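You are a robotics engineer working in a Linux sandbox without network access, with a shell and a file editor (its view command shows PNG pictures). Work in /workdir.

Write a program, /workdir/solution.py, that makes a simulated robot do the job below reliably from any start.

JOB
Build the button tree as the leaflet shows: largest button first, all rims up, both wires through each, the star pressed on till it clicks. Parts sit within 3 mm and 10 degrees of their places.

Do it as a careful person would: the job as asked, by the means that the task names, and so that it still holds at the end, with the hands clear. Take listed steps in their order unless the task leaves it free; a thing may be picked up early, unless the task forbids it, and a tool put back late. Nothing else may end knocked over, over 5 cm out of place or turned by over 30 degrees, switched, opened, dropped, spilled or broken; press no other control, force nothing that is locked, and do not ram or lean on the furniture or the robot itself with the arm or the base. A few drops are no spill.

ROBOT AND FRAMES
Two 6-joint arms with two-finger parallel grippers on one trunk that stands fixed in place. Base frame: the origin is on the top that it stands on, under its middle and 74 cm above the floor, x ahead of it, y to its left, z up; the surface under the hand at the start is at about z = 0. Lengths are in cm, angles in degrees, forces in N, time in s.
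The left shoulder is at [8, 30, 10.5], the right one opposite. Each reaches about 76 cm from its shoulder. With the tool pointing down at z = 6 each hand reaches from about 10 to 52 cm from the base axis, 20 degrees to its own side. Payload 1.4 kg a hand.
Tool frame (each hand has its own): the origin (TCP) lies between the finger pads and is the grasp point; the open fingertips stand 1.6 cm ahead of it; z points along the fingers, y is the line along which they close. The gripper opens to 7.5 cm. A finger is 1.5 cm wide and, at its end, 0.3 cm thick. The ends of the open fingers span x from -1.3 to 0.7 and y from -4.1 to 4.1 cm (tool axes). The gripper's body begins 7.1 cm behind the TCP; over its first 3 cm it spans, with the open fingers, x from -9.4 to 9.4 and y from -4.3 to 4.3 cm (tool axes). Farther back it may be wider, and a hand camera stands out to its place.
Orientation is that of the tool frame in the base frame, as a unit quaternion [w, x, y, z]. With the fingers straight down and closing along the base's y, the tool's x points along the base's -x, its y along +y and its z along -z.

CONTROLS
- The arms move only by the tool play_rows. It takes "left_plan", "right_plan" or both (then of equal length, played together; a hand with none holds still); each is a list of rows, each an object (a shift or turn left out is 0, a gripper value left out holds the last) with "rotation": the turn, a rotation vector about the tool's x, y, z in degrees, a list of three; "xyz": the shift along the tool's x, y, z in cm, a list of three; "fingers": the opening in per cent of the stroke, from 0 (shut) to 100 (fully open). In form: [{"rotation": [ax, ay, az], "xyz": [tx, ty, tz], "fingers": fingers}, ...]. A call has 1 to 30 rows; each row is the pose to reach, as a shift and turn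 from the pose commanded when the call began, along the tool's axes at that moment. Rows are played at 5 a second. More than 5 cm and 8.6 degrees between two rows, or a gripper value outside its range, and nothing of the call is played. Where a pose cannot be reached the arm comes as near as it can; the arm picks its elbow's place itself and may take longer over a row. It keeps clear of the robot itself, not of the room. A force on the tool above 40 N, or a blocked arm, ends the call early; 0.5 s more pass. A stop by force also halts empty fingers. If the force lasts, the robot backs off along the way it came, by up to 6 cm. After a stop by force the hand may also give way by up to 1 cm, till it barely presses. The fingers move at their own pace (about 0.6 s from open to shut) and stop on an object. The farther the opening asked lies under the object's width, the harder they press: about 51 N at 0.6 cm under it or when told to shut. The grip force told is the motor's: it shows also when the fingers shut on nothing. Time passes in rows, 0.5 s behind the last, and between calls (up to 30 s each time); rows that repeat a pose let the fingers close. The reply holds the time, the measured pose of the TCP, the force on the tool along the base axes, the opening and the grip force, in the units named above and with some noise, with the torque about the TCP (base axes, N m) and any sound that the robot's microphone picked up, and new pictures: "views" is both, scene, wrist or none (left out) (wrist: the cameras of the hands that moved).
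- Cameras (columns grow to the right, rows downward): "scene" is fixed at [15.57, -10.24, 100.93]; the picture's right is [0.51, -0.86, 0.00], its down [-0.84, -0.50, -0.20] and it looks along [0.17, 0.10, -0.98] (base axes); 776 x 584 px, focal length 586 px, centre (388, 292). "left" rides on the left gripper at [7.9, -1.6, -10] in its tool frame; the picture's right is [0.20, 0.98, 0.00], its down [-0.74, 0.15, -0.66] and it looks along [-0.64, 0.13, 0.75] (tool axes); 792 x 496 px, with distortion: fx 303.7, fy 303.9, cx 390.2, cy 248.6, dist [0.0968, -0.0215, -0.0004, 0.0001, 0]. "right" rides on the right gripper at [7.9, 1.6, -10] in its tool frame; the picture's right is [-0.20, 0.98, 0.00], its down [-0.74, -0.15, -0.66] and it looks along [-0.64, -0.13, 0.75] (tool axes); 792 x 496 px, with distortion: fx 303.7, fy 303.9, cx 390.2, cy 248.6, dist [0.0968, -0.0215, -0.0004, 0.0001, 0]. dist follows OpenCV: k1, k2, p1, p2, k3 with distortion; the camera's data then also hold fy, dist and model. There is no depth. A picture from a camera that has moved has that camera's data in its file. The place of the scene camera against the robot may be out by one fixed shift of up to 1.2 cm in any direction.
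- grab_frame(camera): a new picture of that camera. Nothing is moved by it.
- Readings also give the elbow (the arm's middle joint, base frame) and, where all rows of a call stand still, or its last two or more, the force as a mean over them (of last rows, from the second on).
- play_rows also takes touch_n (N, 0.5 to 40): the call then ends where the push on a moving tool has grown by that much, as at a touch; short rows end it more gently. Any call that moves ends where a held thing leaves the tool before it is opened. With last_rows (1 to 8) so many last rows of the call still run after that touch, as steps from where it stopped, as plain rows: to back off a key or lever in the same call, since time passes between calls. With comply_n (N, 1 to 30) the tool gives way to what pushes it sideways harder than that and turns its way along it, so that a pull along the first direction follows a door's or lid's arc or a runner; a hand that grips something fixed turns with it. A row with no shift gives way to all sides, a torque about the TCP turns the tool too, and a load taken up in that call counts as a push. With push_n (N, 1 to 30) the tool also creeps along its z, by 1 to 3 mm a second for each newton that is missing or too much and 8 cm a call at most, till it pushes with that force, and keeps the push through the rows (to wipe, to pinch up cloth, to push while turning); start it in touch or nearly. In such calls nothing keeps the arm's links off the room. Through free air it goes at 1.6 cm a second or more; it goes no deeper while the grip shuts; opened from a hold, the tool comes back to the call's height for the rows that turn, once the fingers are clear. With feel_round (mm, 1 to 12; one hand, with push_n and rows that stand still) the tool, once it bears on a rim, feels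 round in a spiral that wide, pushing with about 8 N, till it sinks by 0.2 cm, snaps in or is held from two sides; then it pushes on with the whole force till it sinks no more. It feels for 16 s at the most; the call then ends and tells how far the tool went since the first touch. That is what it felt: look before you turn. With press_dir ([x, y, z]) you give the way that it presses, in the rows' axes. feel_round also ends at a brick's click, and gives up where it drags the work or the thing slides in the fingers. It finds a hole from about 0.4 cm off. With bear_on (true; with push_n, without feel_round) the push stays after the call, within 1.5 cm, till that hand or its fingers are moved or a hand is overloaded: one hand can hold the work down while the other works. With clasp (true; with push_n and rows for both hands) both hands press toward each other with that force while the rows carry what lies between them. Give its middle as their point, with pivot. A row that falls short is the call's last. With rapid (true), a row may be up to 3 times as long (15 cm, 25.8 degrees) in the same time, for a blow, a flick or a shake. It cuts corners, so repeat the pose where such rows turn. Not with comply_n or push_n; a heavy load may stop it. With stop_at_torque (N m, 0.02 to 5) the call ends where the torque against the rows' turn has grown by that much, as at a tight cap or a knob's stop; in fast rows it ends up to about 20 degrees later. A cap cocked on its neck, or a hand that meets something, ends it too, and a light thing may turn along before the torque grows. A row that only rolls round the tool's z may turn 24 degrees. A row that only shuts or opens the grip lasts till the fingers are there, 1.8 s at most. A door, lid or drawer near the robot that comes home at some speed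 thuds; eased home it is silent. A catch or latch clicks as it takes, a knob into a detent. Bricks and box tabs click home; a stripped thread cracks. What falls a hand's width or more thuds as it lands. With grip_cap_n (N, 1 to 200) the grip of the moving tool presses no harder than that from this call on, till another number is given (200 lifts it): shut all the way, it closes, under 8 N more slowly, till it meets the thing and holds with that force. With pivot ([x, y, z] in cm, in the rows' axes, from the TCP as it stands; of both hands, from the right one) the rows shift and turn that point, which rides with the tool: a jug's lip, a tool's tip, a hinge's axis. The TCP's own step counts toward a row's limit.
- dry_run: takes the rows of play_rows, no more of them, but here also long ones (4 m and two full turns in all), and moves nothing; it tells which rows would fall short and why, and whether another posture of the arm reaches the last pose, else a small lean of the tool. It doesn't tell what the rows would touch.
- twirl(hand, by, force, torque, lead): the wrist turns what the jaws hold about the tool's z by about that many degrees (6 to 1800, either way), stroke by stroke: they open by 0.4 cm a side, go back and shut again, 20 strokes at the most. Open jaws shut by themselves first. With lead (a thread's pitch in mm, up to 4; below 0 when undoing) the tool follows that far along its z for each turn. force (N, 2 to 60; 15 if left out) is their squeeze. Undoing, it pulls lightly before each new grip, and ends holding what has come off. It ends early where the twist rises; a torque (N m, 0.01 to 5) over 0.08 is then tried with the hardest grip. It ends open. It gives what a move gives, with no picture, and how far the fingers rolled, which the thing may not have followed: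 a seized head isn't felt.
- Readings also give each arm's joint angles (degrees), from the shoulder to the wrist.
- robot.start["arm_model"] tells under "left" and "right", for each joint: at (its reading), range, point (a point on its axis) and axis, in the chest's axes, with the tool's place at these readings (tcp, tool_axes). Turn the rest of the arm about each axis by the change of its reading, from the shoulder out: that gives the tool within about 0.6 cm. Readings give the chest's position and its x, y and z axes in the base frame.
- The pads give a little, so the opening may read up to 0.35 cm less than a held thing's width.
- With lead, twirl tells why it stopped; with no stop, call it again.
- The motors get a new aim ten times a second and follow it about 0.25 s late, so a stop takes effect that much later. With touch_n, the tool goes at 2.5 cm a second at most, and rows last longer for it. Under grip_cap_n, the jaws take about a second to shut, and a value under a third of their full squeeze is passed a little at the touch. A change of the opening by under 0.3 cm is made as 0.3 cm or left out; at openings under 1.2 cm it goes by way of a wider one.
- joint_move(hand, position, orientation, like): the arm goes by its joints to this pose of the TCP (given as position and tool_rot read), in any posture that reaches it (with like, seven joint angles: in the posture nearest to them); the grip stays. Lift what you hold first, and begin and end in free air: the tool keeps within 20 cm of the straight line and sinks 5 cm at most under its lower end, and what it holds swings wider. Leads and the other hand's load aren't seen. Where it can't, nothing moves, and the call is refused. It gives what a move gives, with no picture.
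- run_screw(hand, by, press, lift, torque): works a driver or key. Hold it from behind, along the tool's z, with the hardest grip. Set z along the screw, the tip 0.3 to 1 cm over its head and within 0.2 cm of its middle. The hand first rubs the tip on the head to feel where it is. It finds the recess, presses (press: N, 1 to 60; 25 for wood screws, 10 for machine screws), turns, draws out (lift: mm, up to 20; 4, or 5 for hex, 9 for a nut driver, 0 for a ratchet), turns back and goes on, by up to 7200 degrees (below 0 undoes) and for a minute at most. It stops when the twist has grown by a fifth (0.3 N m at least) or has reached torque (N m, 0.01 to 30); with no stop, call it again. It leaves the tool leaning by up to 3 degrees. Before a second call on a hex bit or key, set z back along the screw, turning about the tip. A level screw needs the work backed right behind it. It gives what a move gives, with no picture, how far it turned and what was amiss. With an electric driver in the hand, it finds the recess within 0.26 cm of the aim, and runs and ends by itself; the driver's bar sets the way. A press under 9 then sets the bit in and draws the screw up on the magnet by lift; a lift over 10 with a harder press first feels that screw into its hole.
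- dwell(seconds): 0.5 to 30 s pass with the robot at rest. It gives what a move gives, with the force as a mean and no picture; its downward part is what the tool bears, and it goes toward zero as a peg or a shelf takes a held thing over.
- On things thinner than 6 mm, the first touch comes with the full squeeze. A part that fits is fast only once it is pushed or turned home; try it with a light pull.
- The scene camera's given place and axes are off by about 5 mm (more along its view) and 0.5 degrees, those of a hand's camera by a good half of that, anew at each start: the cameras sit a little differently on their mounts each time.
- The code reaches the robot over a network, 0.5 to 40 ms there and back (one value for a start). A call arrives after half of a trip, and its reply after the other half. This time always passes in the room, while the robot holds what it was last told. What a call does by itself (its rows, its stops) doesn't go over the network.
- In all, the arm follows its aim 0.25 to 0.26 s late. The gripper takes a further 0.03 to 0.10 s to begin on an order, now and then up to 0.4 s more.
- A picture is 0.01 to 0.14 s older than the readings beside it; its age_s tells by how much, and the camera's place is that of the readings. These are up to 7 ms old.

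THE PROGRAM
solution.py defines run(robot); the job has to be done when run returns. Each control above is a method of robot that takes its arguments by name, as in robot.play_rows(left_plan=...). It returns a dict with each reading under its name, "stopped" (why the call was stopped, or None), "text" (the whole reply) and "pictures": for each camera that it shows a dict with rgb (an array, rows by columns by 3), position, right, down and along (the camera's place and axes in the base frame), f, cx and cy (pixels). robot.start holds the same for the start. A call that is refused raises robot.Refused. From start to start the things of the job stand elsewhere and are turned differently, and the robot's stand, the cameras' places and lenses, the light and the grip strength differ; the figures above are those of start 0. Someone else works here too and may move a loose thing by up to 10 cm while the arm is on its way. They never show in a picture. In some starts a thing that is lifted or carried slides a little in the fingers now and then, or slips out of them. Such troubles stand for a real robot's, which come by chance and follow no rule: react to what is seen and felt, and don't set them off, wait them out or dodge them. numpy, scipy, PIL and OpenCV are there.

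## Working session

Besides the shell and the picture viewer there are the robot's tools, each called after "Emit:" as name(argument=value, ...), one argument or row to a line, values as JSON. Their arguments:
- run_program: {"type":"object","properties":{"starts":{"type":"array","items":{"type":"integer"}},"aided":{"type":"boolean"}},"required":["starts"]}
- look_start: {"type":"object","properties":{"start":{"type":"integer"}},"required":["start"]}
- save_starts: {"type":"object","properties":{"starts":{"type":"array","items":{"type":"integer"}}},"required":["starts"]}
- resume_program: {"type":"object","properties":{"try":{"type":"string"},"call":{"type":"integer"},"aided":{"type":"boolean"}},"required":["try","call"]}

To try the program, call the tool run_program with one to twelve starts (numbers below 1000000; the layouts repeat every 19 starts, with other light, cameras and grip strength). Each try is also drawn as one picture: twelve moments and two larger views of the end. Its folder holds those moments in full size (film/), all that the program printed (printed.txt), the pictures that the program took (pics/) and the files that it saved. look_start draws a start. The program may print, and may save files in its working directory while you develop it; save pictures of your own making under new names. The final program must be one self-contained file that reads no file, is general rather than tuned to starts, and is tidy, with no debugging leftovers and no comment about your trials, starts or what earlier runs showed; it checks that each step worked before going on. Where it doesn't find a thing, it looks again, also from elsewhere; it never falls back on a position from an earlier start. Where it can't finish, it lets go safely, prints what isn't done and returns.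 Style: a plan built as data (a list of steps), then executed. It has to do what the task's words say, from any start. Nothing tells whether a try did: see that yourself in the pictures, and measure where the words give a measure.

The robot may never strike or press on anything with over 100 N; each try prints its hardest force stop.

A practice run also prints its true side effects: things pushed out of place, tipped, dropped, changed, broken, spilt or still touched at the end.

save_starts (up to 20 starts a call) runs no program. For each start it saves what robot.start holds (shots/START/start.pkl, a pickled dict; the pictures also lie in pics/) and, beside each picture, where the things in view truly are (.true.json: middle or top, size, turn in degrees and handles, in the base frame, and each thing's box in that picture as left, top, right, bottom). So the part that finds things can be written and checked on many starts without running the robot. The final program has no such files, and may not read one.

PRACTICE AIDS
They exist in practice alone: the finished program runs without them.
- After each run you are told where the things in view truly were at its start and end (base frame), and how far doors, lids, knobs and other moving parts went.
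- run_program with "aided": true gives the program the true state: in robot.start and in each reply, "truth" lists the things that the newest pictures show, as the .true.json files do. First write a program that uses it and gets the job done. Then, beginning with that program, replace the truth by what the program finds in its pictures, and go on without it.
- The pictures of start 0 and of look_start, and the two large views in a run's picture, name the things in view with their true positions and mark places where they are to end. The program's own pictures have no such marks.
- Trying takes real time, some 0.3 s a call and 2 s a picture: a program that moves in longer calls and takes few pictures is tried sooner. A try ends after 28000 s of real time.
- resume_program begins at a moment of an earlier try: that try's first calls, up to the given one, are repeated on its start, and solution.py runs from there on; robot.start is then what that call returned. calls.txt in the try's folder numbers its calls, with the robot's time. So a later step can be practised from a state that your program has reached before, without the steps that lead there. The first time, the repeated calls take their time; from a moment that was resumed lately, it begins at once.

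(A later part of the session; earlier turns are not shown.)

View /tmp/m0.png

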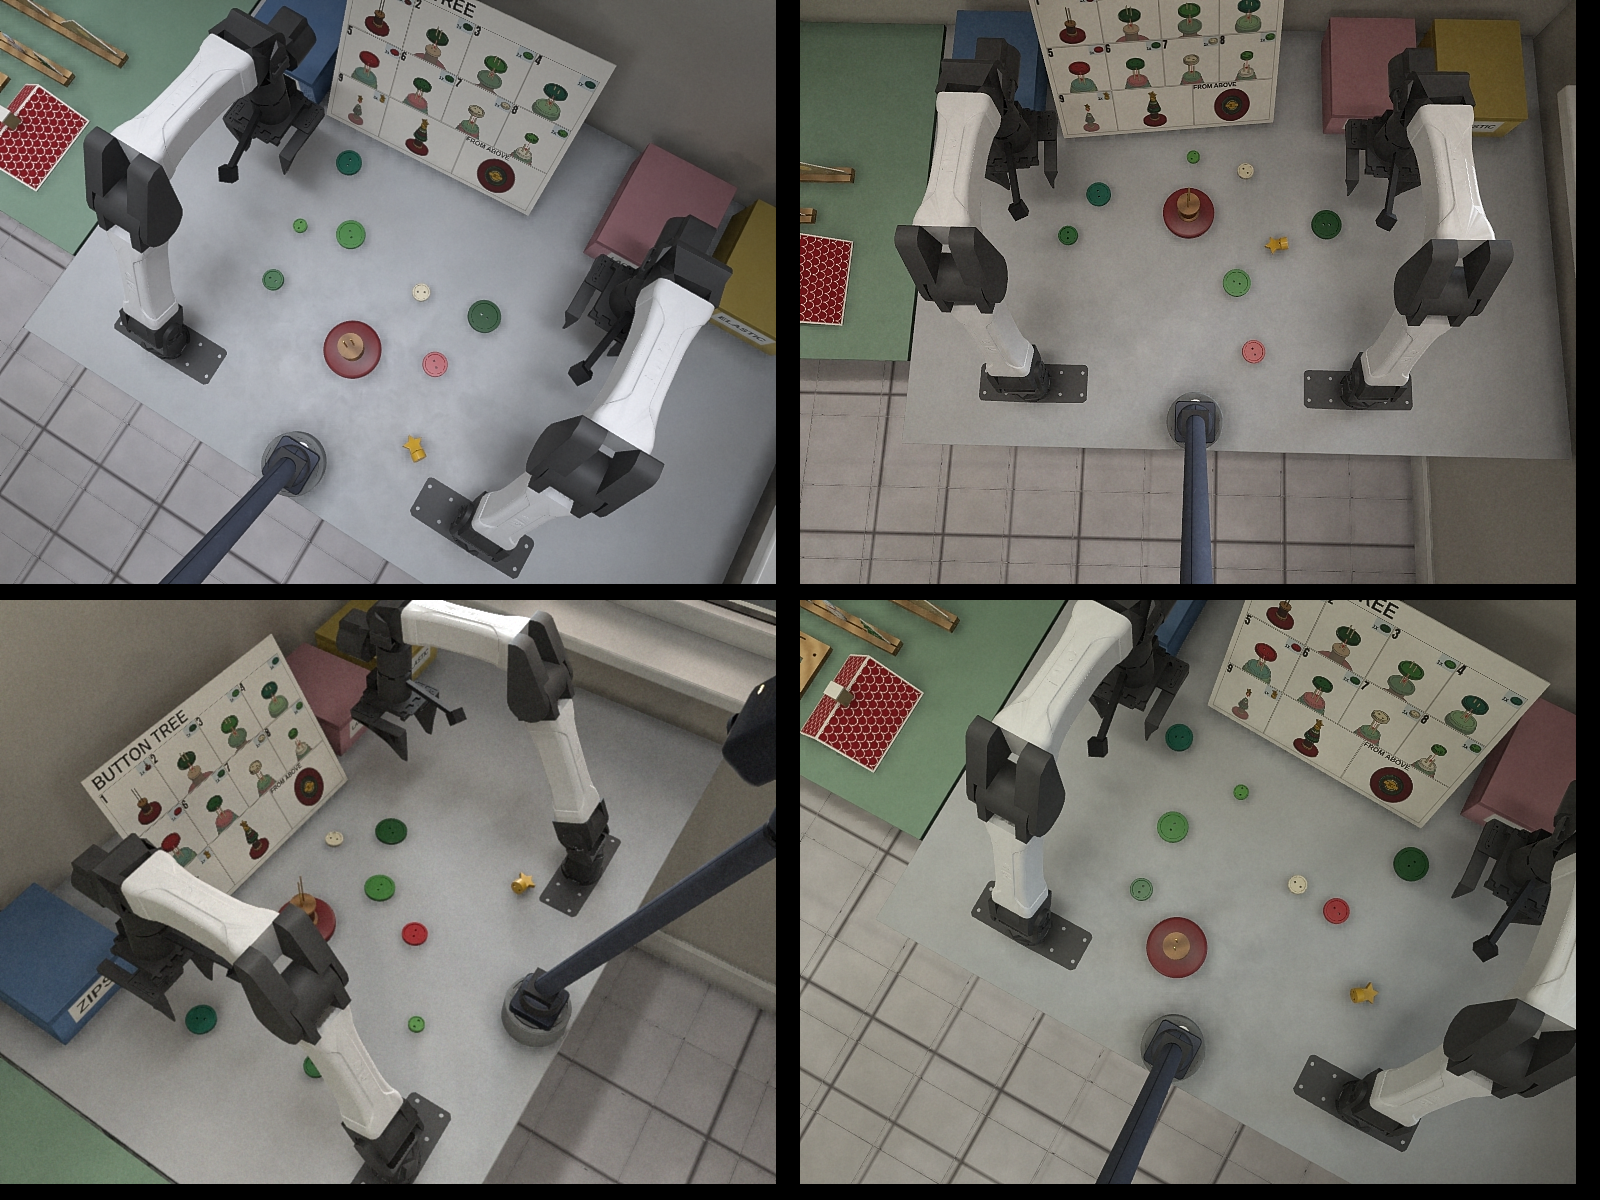

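View /tmp/m1.png

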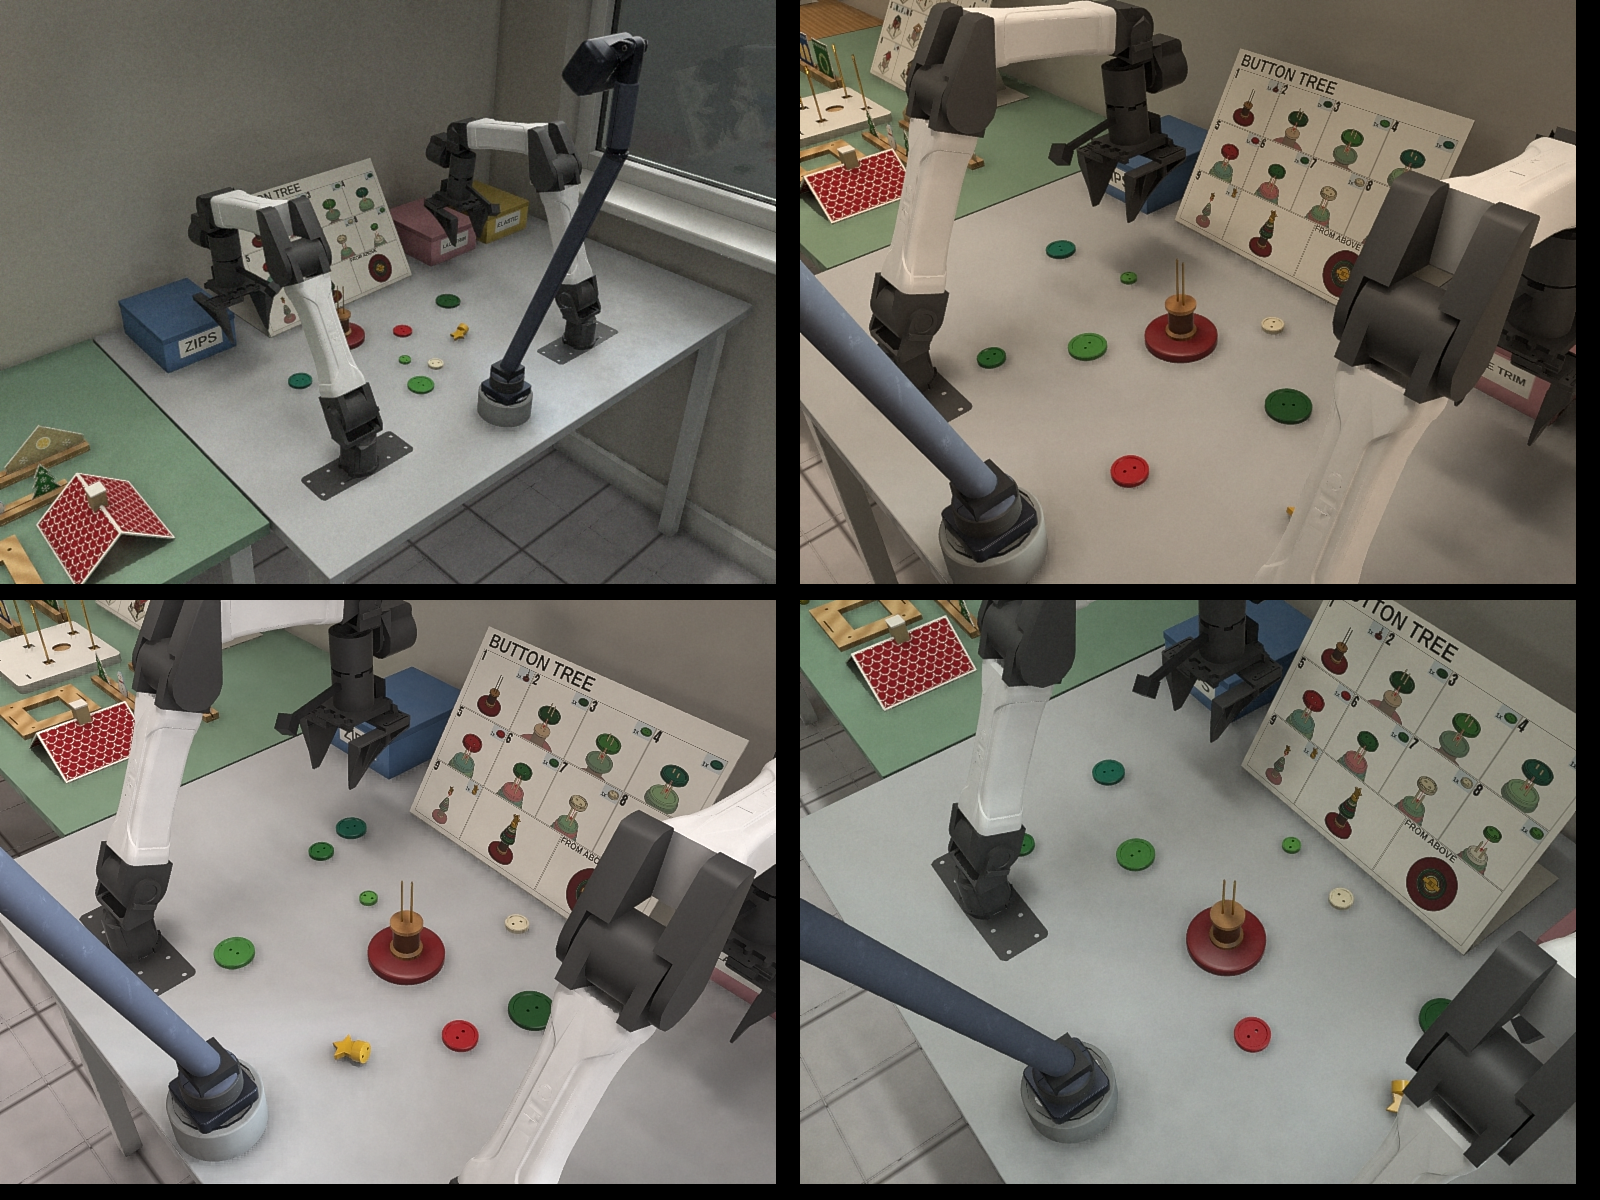

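View /tmp/m2.png

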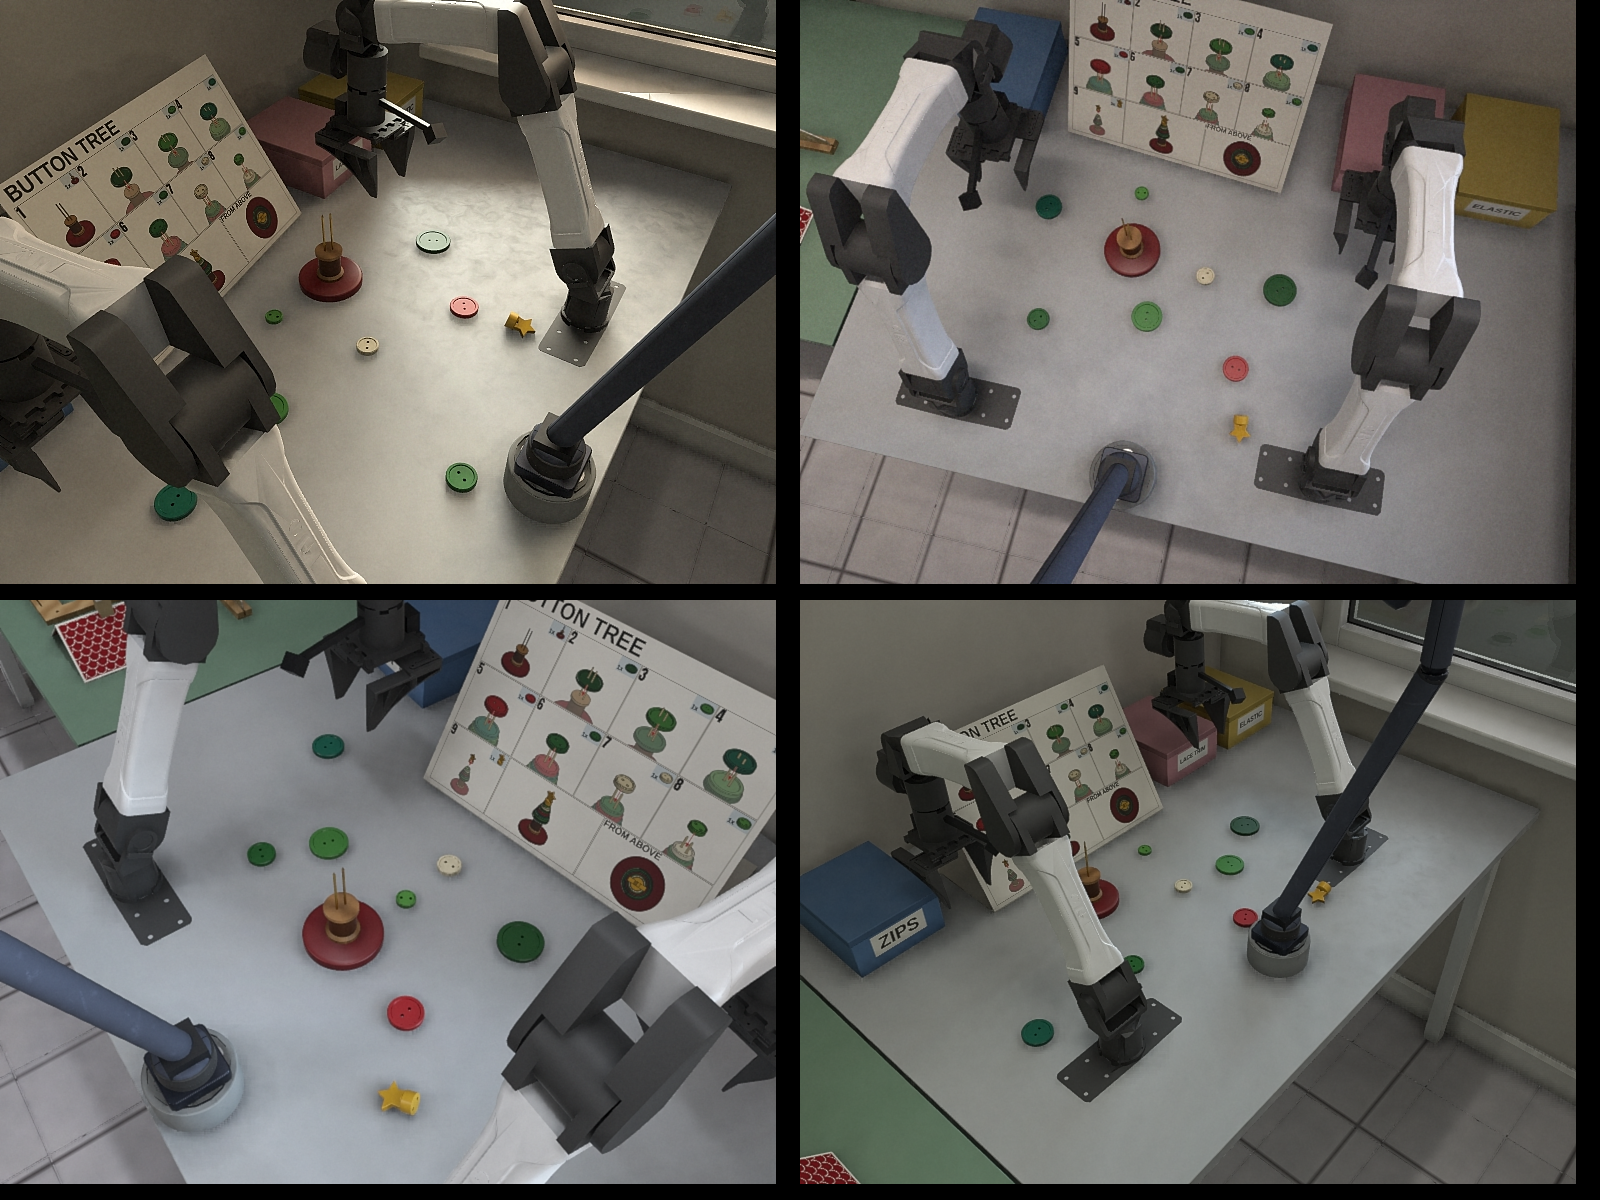

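Emit:
look_start(
  start=19,
)

```text
t: 0.0
left_position: [39.97, 29.68, 11.49]
left_tool_rot: [0.004, -0.004, 1.0, -0.004]
left_wrist_force: [0.0, 0.0, 0.2]
left_wrist_torque: [-0.05, 0.01, 0.02]
left_width: 7.5
left_grasp_force: 0.1
left_joint angles: [0.2, 24.5, 0.0, 77.0, 78.0, 89.5, 0.7]
left_elbow: [18.9, 29.98, 34.53]
right_position: [39.94, -29.72, 13.06]
right_tool_rot: [0.004, 0.005, 1.0, 0.004]
right_wrist_force: [0.4, -0.3, -0.3]
right_wrist_torque: [-0.02, -0.01, -0.02]
right_width: 7.5
right_grasp_force: 0.1
right_joint angles: [0.2, 24.8, 0.0, 72.9, 81.9, 89.6, 0.8]
right_elbow: [19.1, -29.99, 34.5]
chest position: [0.0, 0.0, 10.49]
chest axes: [[1.0, 0.0, 0.0], [0.0, 1.0, 0.0], [0.0, 0.0, 1.0]]
pictures: runs/002_start19/pics/000_scene.png, runs/002_start19/pics/000_right.png, runs/002_start19/pics/000_left.png
```

```bash
cd /workdir; ls runs runs/*; python3 - <<'E'
from PIL import Image
import json
ims=[]
for s in range(19):
    d=json.load(open(f'shots/{s}/pics/000_scene.true.json'))
    im=Image.open(f'shots/{s}/pics/000_scene.png')
    for t in d['things']:
        if t['name']=='tree star':
            b=t['box']; cx=(b[0]+b[2])//2; cy=(b[1]+b[3])//2
            ims.append(im.crop((cx-30,cy-30,cx+30,cy+30)).resize((240,240),Image.BICUBIC))
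m=Image.new('RGB',(240*5,240*4))
for j,i in enumerate(ims): m.paste(i,((j%5)*240,(j//5)*240))
m.save('/tmp/stars.png')
im=Image.open('shots/10/pics/000_scene.png').crop((420,0,776,320)).resize((1424,1280),Image.LANCZOS).save('/tmp/leaf.png')
E
```

```text
runs:
002_start19

runs/002_start19:
pics
```

View /tmp/stars.png

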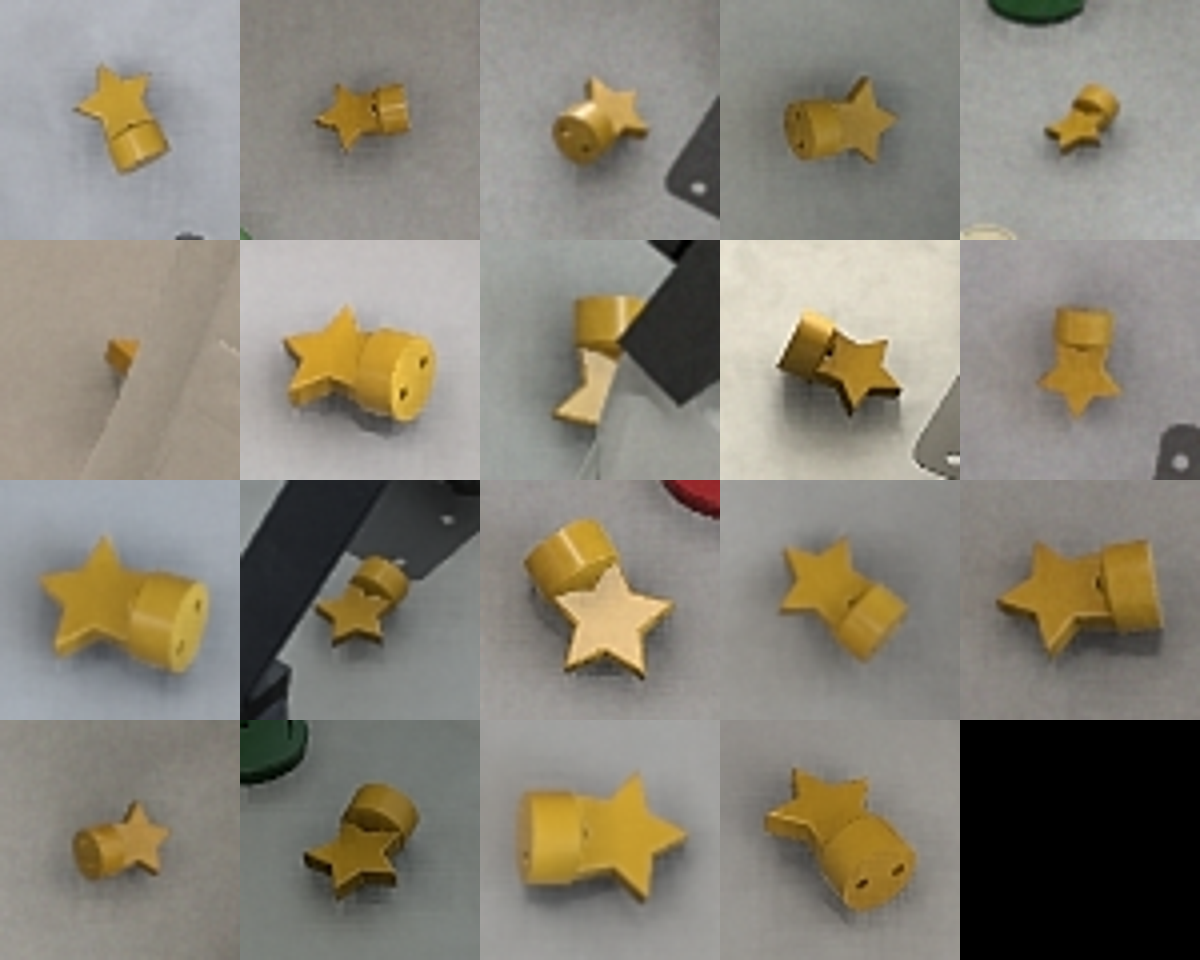

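View /tmp/leaf.png

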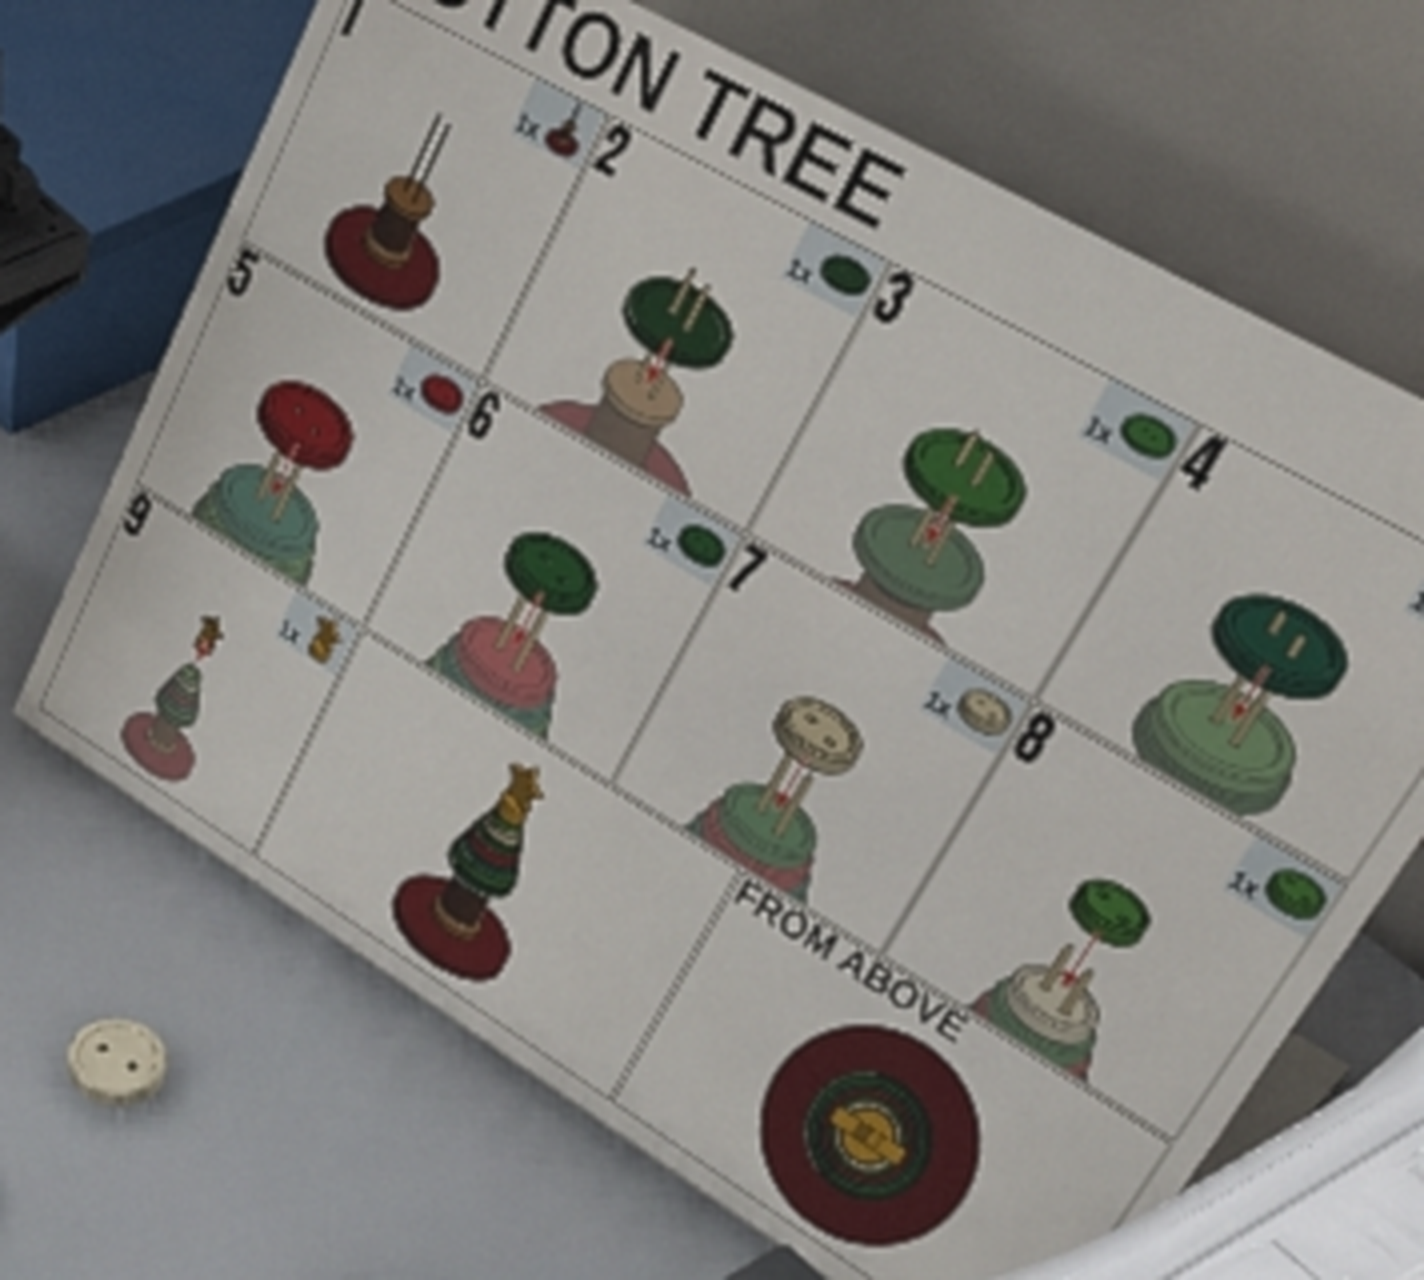

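View /workdir/runs/002_start19/pics/000_scene.png

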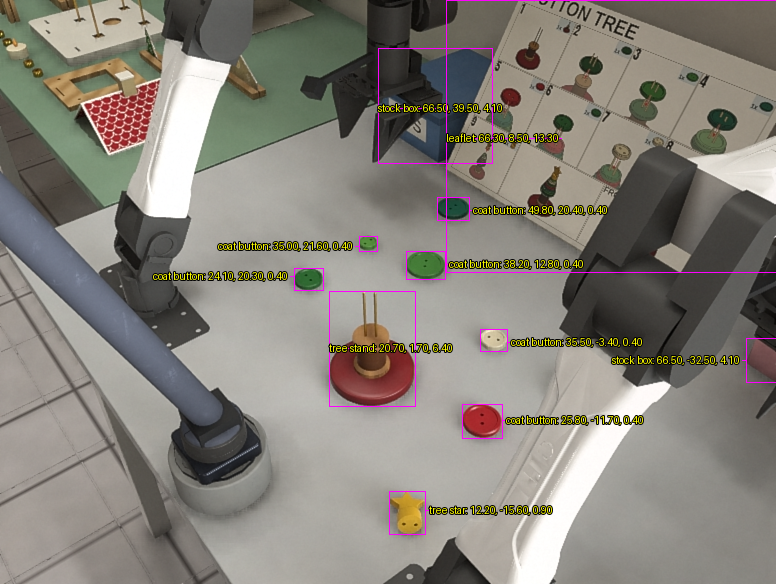

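```bash
mkdir -p /workdir/dev && cd /workdir/dev && cat > xbase.py <<'E'
import numpy as np, pickle, time
from scipy.spatial.transform import Rotation as Rot
R0=np.diag([-1.,1,-1])
def Rz(d): return Rot.from_euler('z',d,degrees=True).as_matrix()
def Ry(d): return Rot.from_euler('y',d,degrees=True).as_matrix()
def Rx(d): return Rot.from_euler('x',d,degrees=True).as_matrix()
def q2R(q): return Rot.from_quat([q[1],q[2],q[3],q[0]]).as_matrix()
def rv(R): return np.degrees(Rot.from_matrix(R).as_rotvec())
def vr(v): return Rot.from_rotvec(np.radians(v)).as_matrix()
class X:
    def __init__(s,robot):
        s.r=robot; s.last=robot.start; s.log=[]
        s.cmd={h:s.pose(h) for h in('left','right')}
        s.rec('start',robot.start)
    def pose(s,h): return np.array(s.last[h+'_position']),q2R(s.last[h+'_tool_rot'])
    def rec(s,tag,o):
        if 'left_position' in o: s.last=o
        s.log.append((tag,dict(o),{h:(p.copy(),R.copy()) for h,(p,R) in s.cmd.items()}))
        return o
    def go(s,h,p,R=None,step=3.,rstep=6.,hold=0,tag='',fingers=None,**kw):
        p0,Q0=s.cmd[h]; p=np.array(p,float); R=Q0 if R is None else R
        w=rv(Q0.T@R); n=max(1,int(np.ceil(max(np.linalg.norm(p-p0)/step,np.linalg.norm(w)/rstep))))
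        poses=[(p0+(p-p0)*k/n,Q0@vr(w*k/n)) for k in range(1,n+1)]+[(p,R)]*hold
        return s.play(h,poses,tag,fingers,**kw)
    def play(s,h,poses,tag='',fingers=None,**kw):
        views=kw.pop('views',None)
        for i in range(0,len(poses),30):
            a,A=s.cmd[h]; rows=[]
            for p,R in poses[i:i+30]:
                row={'xyz':(A.T@(p-a)).tolist(),'rotation':rv(A.T@R).tolist()}
                if fingers is not None: row['fingers']=fingers
                rows.append(row)
            k=dict(kw)
            if views and i+30>=len(poses): k['views']=views
            o=s.r.play_rows(**{h+'_plan':rows},**k); s.cmd[h]=(p,R)
            s.rec(tag,o)
            if o['stopped']: print('STOP',o['text']); break
        pm,Rm=s.pose(h)
        print(tag,h,'cmd',np.round(p,2),'err',np.round(pm-p,2),np.round(rv(Rm@R.T),2),'F',o[h+'_wrist_force'],'q',o[h+'_joint angles'],'w',o[h+'_width'],'t',o['t'])
        return o
    def pic(s,cam,tag=''):
        return s.rec(tag,s.r.grab_frame(camera=cam))
    def save(s,name='log.pkl'): pickle.dump(s.log,open(name,'wb'))
def thing(o,name,size=None):
    for t in o['truth']['things'] if isinstance(o['truth'],dict) else o['truth']:
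        if t['name']==name and (size is None or abs(t['size'][0]-size)<.1): return t
E
cat > e1.py <<'E'
def run(robot):
    x=X(robot)
    print(type(robot.start['truth']), str(robot.start['truth'])[:600])
    st=np.array([20.7,1.7,0])
    h='right'; az=np.degrees(np.arctan2(st[1]+30,st[0]-6)); R=Rz(az)@R0
    u=Rz(az)@[1,0,0]; v=Rz(az)@[0,1,0]
    o=x.go(h,[40,-30,20],tag='up'); print(o['text'])
    o=x.go(h,st+[0,0,20]+3*u,R,tag='over',views='both'); print(o['text']); print(o.keys())
    o=x.go(h,st+[0,0,16]+3*u,R,tag='a',views='wrist')
    o=x.pic('right'); print(o.keys(), o['text'])
    x.go(h,st+[0,0,16],R,tag='b',views='wrist')
    # small steps
    for ax,nm in((u,'u'),(v,'v'),(np.array([0,0,1.]),'z')):
        for k in (.1,.2,.3,.4,.6,.8,.6,.4,.2,0,-.2,-.4,-.6,-.8,-.4,0):
            x.go(h,st+[0,0,16]+k*ax,R,tag=f'{nm}{k}',views='wrist' if k in(.8,-.8,0) else None)
    x.go(h,st+[0,0,20]-8*u,R,tag='back')
    x.go(h,st+[0,0,13]-3*u,R@Ry(40),tag='tilt40',views='both')
    x.go(h,st+[0,0,22]-8*u,R,tag='back')
    b=np.array([37.4,-15,0]); az=np.degrees(np.arctan2(b[1]+30,b[0]-6)); R=Rz(az)@R0
    x.go(h,b+[0,0,15],R,tag='btn15',views='wrist')
    x.go(h,b+[0,0,8],R,tag='btn8',views='wrist')
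    x.go(h,b+[0,0,4],R,tag='btn4',views='wrist')
    x.go(h,b+[0,0,15],R,tag='btn15')
    b=np.array([12.2,-15.6,0]); az=np.degrees(np.arctan2(b[1]+30,b[0]-6)); R=Rz(az)@R0
    x.go(h,[22,-18,15],R,tag='star')
    x.go(h,b+[0,0,10]+Rz(az)@[3,0,0],R,tag='star10',views='both')
    x.go(h,b+[0,0,5]+Rz(az)@[3,0,0],R,tag='star5',views='wrist')
    x.save()
E
cat xbase.py e1.py > ../solution.py
```

```text
(no output)
```

Emit:
run_program(
  starts=[0],
  aided=true,
)

```text
start 0: the program ran to its end; ended at 53 s after 63 calls; force stops 0; side effects: none; picture: runs/003_start0/film.png
truly, at the start (base frame, cm): tree stand middle [20.7, 1.7, 6.4], turned 138.0 degrees; coat button middle [37.4, -15.0, 0.4], turned 80.0 degrees; coat button middle [38.2, 12.8, 0.4], turned -137.0 degrees; coat button middle [49.8, 20.4, 0.4], turned -172.0 degrees; coat button middle [25.8, -11.7, 0.4], turned 49.0 degrees; coat button middle [24.1, 20.3, 0.4], turned -93.0 degrees; coat button middle [35.5, -3.4, 0.4], turned 117.0 degrees; coat button middle [35.0, 21.6, 0.4], turned 11.0 degrees; tree star middle [12.2, -15.6, 0.9], turned 144.0 degrees; stock box middle [66.5, -32.5, 4.1], turned -90.0 degrees; stock box middle [66.5, 39.5, 4.1], turned -90.0 degrees; leaflet middle [66.3, 8.5, 13.3], turned -88.0 degrees; stock box middle [66.5, -52.5, 4.1], turned -90.0 degrees
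truly, at the end (base frame, cm): tree stand middle [20.7, 1.7, 6.4], turned 138.0 degrees; coat button middle [37.4, -15.0, 0.4], turned 80.0 degrees; coat button middle [38.2, 12.8, 0.4], turned -137.0 degrees; coat button middle [49.8, 20.4, 0.4], turned -172.0 degrees; coat button middle [25.8, -11.7, 0.4], turned 49.0 degrees; coat button middle [24.1, 20.3, 0.4], turned -93.0 degrees; coat button middle [35.5, -3.4, 0.4], turned 117.0 degrees; coat button middle [35.0, 21.6, 0.4], turned 11.0 degrees; tree star middle [12.2, -15.6, 0.9], turned 144.0 degrees; stock box middle [66.5, 39.5, 4.1], turned -90.0 degrees; leaflet middle [66.3, 8.5, 13.3], turned -88.0 degrees
8 -5.81 -4.59] [  0.35   0.09 -11.38] F [0.0, 0.9, 1.6] q [56.0, 17.9, 0.0, 86.7, 75.1, 89.7, 2.2] w 7.5 t 35.9
z-0.4 right cmd [20.7  1.7 15.6] err [ 2.47 -5.8  -4.58] [  0.35   0.09 -11.38] F [1.1, 0.8, 0.3] q [56.0, 17.9, 0.0, 87.1, 74.7, 89.7, 2.3] w 7.5 t 36.6
z-0.6 right cmd [20.7  1.7 15.4] err [ 2.42 -5.85 -4.63] [  0.29   0.19 -11.38] F [0.5, 0.3, 1.9] q [56.0, 17.9, 0.0, 87.7, 74.2, 89.7, 2.3] w 7.5 t 37.3
z-0.8 right cmd [20.7  1.7 15.2] err [ 2.46 -5.83 -4.66] [  0.29   0.19 -11.38] F [0.3, 0.8, 0.5] q [56.0, 17.9, 0.0, 88.2, 73.7, 89.7, 2.3] w 7.5 t 38.0
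z-0.4 right cmd [20.7  1.7 15.6] err [ 2.53 -5.7  -4.87] [  0.67   0.02 -11.38] F [-0.1, -1.2, -0.8] q [56.0, 17.9, 0.0, 87.7, 73.8, 89.7, 2.3] w 7.5 t 38.7
z0 right cmd [20.7  1.7 16. ] err [ 2.61 -5.65 -4.84] [  0.79  -0.17 -11.38] F [-0.7, -0.1, -0.3] q [55.9, 17.9, 0.0, 86.7, 74.6, 89.7, 2.2] w 7.5 t 39.4
back right cmd [17.33 -5.56 20.  ] err [ 1.2  -4.56 -4.69] [  1.01  -0.31 -11.22] F [0.9, 0.5, 1.2] q [57.0, 0.8, 0.0, 97.2, 81.0, 89.7, 3.1] w 7.5 t 40.5
tilt40 right cmd [19.44 -1.02 13.  ] err [ 0.12 -7.83 -0.52] [ 23.62 -14.13 -11.32] F [-1.8, -3.2, -0.6] q [56.5, 16.3, 0.0, 89.4, 86.8, 89.4, 2.9] w 7.5 t 41.6
back right cmd [17.33 -5.56 22.  ] err [ -3.13 -10.5   -3.63] [ 21.99 -13.15 -11.02] F [0.7, 0.1, 1.9] q [61.2, -35.6, 0.0, 116.0, 74.2, 93.3, 6.5] w 7.5 t 43.6
btn15 right cmd [ 37.4 -15.   15. ] err [ -3.54 -12.13  -2.95] [ 21.92 -13.43 -10.85] F [-1.9, 0.9, -1.1] q [-4.2, -3.0, 0.0, 109.5, 59.0, 68.7, -15.9] w 7.5 t 45.7
btn8 right cmd [ 37.4 -15.    8. ] err [-2.17 -9.29 -1.88] [ 23.1  -12.34 -10.83] F [0.0, -0.7, 0.7] q [0.9, 2.4, 0.0, 118.1, 44.0, 68.8, -10.6] w 7.5 t 46.8
btn4 right cmd [ 37.4 -15.    4. ] err [-1.47 -8.06 -1.13] [ 22.46 -11.65 -11.92] F [-3.4, -4.6, 23.4] q [3.4, 6.9, 0.0, 121.0, 36.4, 70.0, -7.3] w 7.45 t 47.7
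btn15 right cmd [ 37.4 -15.   15. ] err [ -2.93 -11.9   -3.16] [ 22.39 -14.89 -12.2 ] F [0.0, 0.5, -1.2] q [-4.1, -3.2, 0.0, 110.4, 56.4, 68.4, -14.0] w 7.5 t 49.1
star right cmd [ 22. -18.  15.] err [-2.72 -7.5  -6.89] [ 23.32 -13.93 -12.65] F [0.7, 0.4, 0.7] q [8.5, -44.6, 0.0, 142.5, 61.9, 71.4, -42.1] w 7.5 t 51.2
star10 right cmd [ 13.39 -12.84  10.  ] err [  5.84 -12.7   -1.91] [ 23.28 -14.09 -12.39] F [0.2, 0.8, -0.3] q [8.4, -44.9, 0.0, 142.7, 62.0, 71.4, -42.4] w 7.5 t 51.9
star5 right cmd [ 13.39 -12.84   5.  ] err [  5.76 -12.66   2.99] [ 23.25 -13.83 -12.13] F [0.9, -1.1, 0.3] q [8.6, -44.9, 0.0, 142.8, 62.0, 71.5, -42.4] w 7.5 t 52.6
```

```bash
cd /workdir/runs/003_start0; ls . pics | head -60; head -c 5500 printed.txt; head -8 calls.txt
```

```text
.:
calls.txt
film
film.png
log.pkl
pics
printed.txt
solution.py

pics:
000_left.json
000_left.png
000_right.json
000_right.png
000_scene.json
000_scene.png
002_right.json
002_right.png
002_scene.json
002_scene.png
003_right.json
003_right.png
004_right.json
004_right.png
005_right.json
005_right.png
012_right.json
012_right.png
016_right.json
016_right.png
021_right.json
021_right.png
023_right.json
023_right.png
030_right.json
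030_right.png
034_right.json
034_right.png
039_right.json
039_right.png
041_right.json
041_right.png
048_right.json
048_right.png
052_right.json
052_right.png
057_right.json
057_right.png
059_right.json
059_right.png
061_right.json
061_right.png
061_scene.json
061_scene.png
063_right.json
063_right.png
064_right.json
064_right.png
066_right.json
066_right.png
<class 'list'> [{'name': 'tree stand', 'centre': [20.7, 1.7, 6.4], 'size': [10.0, 10.0, 12.9], 'yaw': 138.0, 'tilt': 0, 'foot_top_z': [0.0, 12.9]}, {'name': 'coat button', 'centre': [37.4, -15.0, 0.4], 'size': [5.8, 5.8, 0.8], 'yaw': 80.0, 'tilt': 0, 'foot_top_z': [0.0, 0.8]}, {'name': 'coat button', 'centre': [38.2, 12.8, 0.4], 'size': [5.3, 5.3, 0.8], 'yaw': -137.0, 'tilt': 0, 'foot_top_z': [0.0, 0.8]}, {'name': 'coat button', 'centre': [49.8, 20.4, 0.4], 'size': [4.8, 4.8, 0.8], 'yaw': -172.0, 'tilt': 0, 'foot_top_z': [0.0, 0.8]}, {'name': 'coat button', 'centre': [25.8, -11.7, 0.4], 'size': [4.3, 4.3, 0.
up right cmd [ 40. -30.  20.] err [ 0.24  0.21 -4.5 ] [-0.01 -1.15 -0.12] F [-2.7, 0.4, -1.9] q [0.1, 25.5, 0.0, 66.1, 86.9, 89.6, 0.8] w 7.5 t 1.0
t: 1.0
left_position: [39.98, 29.68, 11.44]
left_tool_rot: [0.004, -0.004, 1.0, -0.004]
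left_wrist_force: [0.1, 0.5, -0.3]
left_wrist_torque: [0.03, -0.01, -0.04]
left_width: 7.5
left_grasp_force: 0.1
left_joint angles: [0.2, 24.5, 0.0, 76.9, 78.0, 89.5, 0.7]
left_elbow: [19.01, 29.91, 34.5]
right_position: [40.24, -29.79, 15.5]
right_tool_rot: [0.013, 0.006, 1.0, 0.003]
right_wrist_force: [-2.7, 0.4, -1.9]
right_wrist_torque: [-0.05, -0.12, -0.02]
right_width: 7.5
right_grasp_force: 0.1
right_joint angles: [0.1, 25.5, 0.0, 66.1, 86.9, 89.6, 0.8]
right_elbow: [19.4, -30.01, 34.28]
right hand out of reach, approached as far as the arm can: row 2 (row 2: joint 4 at its end (1 is at the shoulder); short by 2.2 cm and 0.0 degrees)
right joints allow a turn about the tool's z of: [120.0, -120.0]
chest position: [-0.0, 0.0, 10.5]
chest axes: [[1.0, 0.0, 0.0], [0.0, 1.0, 0.0], [0.0, 0.0, 1.0]]
over right cmd [21.96  4.42 20.  ] err [ 3.13 -5.92 -4.61] [  1.05  -0.15 -11.79] F [-1.6, -2.5, -0.5] q [55.7, 26.0, 0.0, 65.7, 87.3, 89.7, 2.4] w 7.5 t 3.7
t: 3.7
left_position: [39.98, 29.68, 11.44]
left_tool_rot: [0.004, -0.004, 1.0, -0.004]
left_wrist_force: [0.0, 0.1, -1.1]
left_wrist_torque: [-0.02, 0.0, -0.03]
left_width: 7.5
left_grasp_force: 0.1
left_joint angles: [0.2, 24.5, 0.0, 76.9, 78.0, 89.5, 0.7]
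left_elbow: [19.01, 29.91, 34.5]
right_position: [25.09, -1.5, 15.39]
right_tool_rot: [0.006, -0.449, 0.894, 0.007]
right_wrist_force: [-1.6, -2.5, -0.5]
right_wrist_torque: [0.01, 0.01, 0.01]
right_width: 7.5
right_grasp_force: 0.1
right_joint angles: [55.7, 26.0, 0.0, 65.7, 87.3, 89.7, 2.4]
right_elbow: [13.71, -18.81, 34.21]
right hand out of reach, approached as far as the arm can: row 11 (row 11: joint 4 at its end (1 is at the shoulder); short by 1.1 cm and 2.0 degrees)
right joints allow a turn about the tool's z of: [120.0, -120.0]
chest position: [-0.0, 0.0, 10.5]
chest axes: [[1.0, 0.0, 0.0], [0.0, 1.0, 0.0], [0.0, 0.0, 1.0]]
dict_keys(['stopped', 'text', 't', 'left_position', 'left_tool_rot', 'left_wrist_force', 'left_wrist_torque', 'left_width', 'left_grasp_force', 'left_joint angles', 'left_elbow', 'right_position', 'right_tool_rot', 'right_wrist_force', 'right_wrist_torque', 'right_width', 'right_grasp_force', 'right_joint angles', 'right_elbow', 'right hand out of reach, approached as far as the arm can', "right joints allow a turn about the tool's z of", 'chest position', 'chest axes', 'truth', 'pictures'])
a right cmd [21.96  4.42 16.  ] err [ 2.67 -6.36 -4.63] [ -0.65   0.81 -11.74] F [1.8, 2.7, 0.0] q [55.9, 25.3, 0.0, 76.3, 79.3, 89.7, 2.5] w 7.5 t 4.6
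dict_keys(['stopped', 'text', 'taken', 'truth', 'pictures']) taken
b right cmd [20.7  1.7 16. ] err [ 2.22 -5.96 -4.63] [ -0.37   0.58 -11.63] F [0.7, 2.5, 0.6] q [56.1, 18.2, 0.0, 86.2, 76.2, 89.7, 2.7] w 7.5 t 5.3
u0.1 right cmd [20.74  1.79 16.  ] err [ 2.33 -5.86 -4.75] [  0.29   0.19 -11.74] F [-1.8, -1.6, -1.0] q [56.1, 18.0, 0.0, 86.4, 75.4, 89.7, 2.6] w 7.5 t 6.1
u0.2 right cmd [20.78  1.88 16.  ] err [ 2.37 -5.88 -4.66] [  0.45   0.15 -11.74] F [-2.2, -2.9, -1.4] q [56.1, 18.1, 0.0, 86.2, 75.4, 89.7, 2.6] w 7.5 t 6.8
u0.3 right cmd [20.83  1.97 16.  ] err [ 2.45 -5.83 -4.62] [  0.57  -0.04 -11.74] F [-0.9, -1.4, -1.5] q [56.0, 18.3, 0.0, 85.7, 75.5, 89.7, 2.6] w 7.5 t 7.5
u0.4 right cmd [20.87  2.06 16.  ] err [ 2.45 -5.81 -4.68] [  0.57  -0.04 -11.74] F [-1.4, -3.3, -1.7] q [56.0, 18.6, 0.0, 85.5, 75.4, 89.7, 2.6] w 7.5 t 8.2
u0.6 right cmd [20.95  2.24 16.  ] err [ 2.55 -5.75 -4.64] [  0.73  -0.08 -11.74] F [-1.2, -1.7, -1.3] q [56.0, 19.1, 0.0, 84.7, 75.5, 89.7, 2.6] w 7.5 t 8.9
u0.8 right cmd [21.04  2.43 16.  ] err [ 2.63 -5.72 -4.62] [  0.95  -0.21 -11.74] F [-1.1, -2.1, -1.6] q [56.0, 19.5, 0.0, 84.0, 75.6, 89.7, 2.6] w 7.5 t 9.6
u0.6 right cmd [20.95  2.24 16.  ] err [ 2.61 -5.66 -4.74] [  0.57  -0.04 -11.74] F [1.6, 1.2, 0.2] q [56.0, 19.4, 0.0, 84.5, 75.6, 89.7, 2.6] w 7.5 t 10.3
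u0.4 right cmd [20.87  2.06 16.  ] err [ 2.56 -5.66 -4.75] [  0.51   0.05 -11.74] F [0.6, 2.4, 0.8] q [56.0, 19.2, 0.0, 84.9, 75.6, 89.7, 2.6] w 7.5 t 11.0
u0.2 right cmd [20.78  1.88 16.  ] err [ 2.47 -5.74 -4.83] [  0.13   0.22 -11.74] F [1.4, 2.6, 0.4] q [56.1, 18.7, 0.0, 85.7, 75.5, 89.7, 2.6] w 7.5 t 11.7
u0 right cmd [20.7  1.7 16. ] err [ 2.46 -5.69 -4.82] [  0.13   0.22 -11.74] F [1.4, 2.1, 1.6] q [56.0, 18.4, 0.0, 86.1, 75.5, 89.7, 2.6] w 7.5 t 12.4
u-0.2 right cmd [20.62  1.52 16.  ] err [ 2.39 -5.68 -4.76] [  0.13   0.22 -11.74] F [2.4, 2.3, 0.9] q [56.1, 17.9, 0.0, 86.7, 75.4, 89.7, 2.7] w 7.5 t 13.2
u-0.4 right cmd [20.53  1.34 16.  ] err [ 2.35 -5.69 -4.77] [  0.13   0.22 -11.74] F [1.9, 2.5, 0.9] q [56.1, 17.4, 0.0, 87.3, 75.3, 89.7, 2.7] w 7.5 t 13.8
u-0.6 right cmd [20.45  1.16 1 1.0 s play_rows
2 3.7 s play_rows
3 4.6 s play_rows
4 4.6 s grab_frame
5 5.3 s play_rows
6 6.1 s play_rows
7 6.8 s play_rows
8 7.5 s play_rows
```

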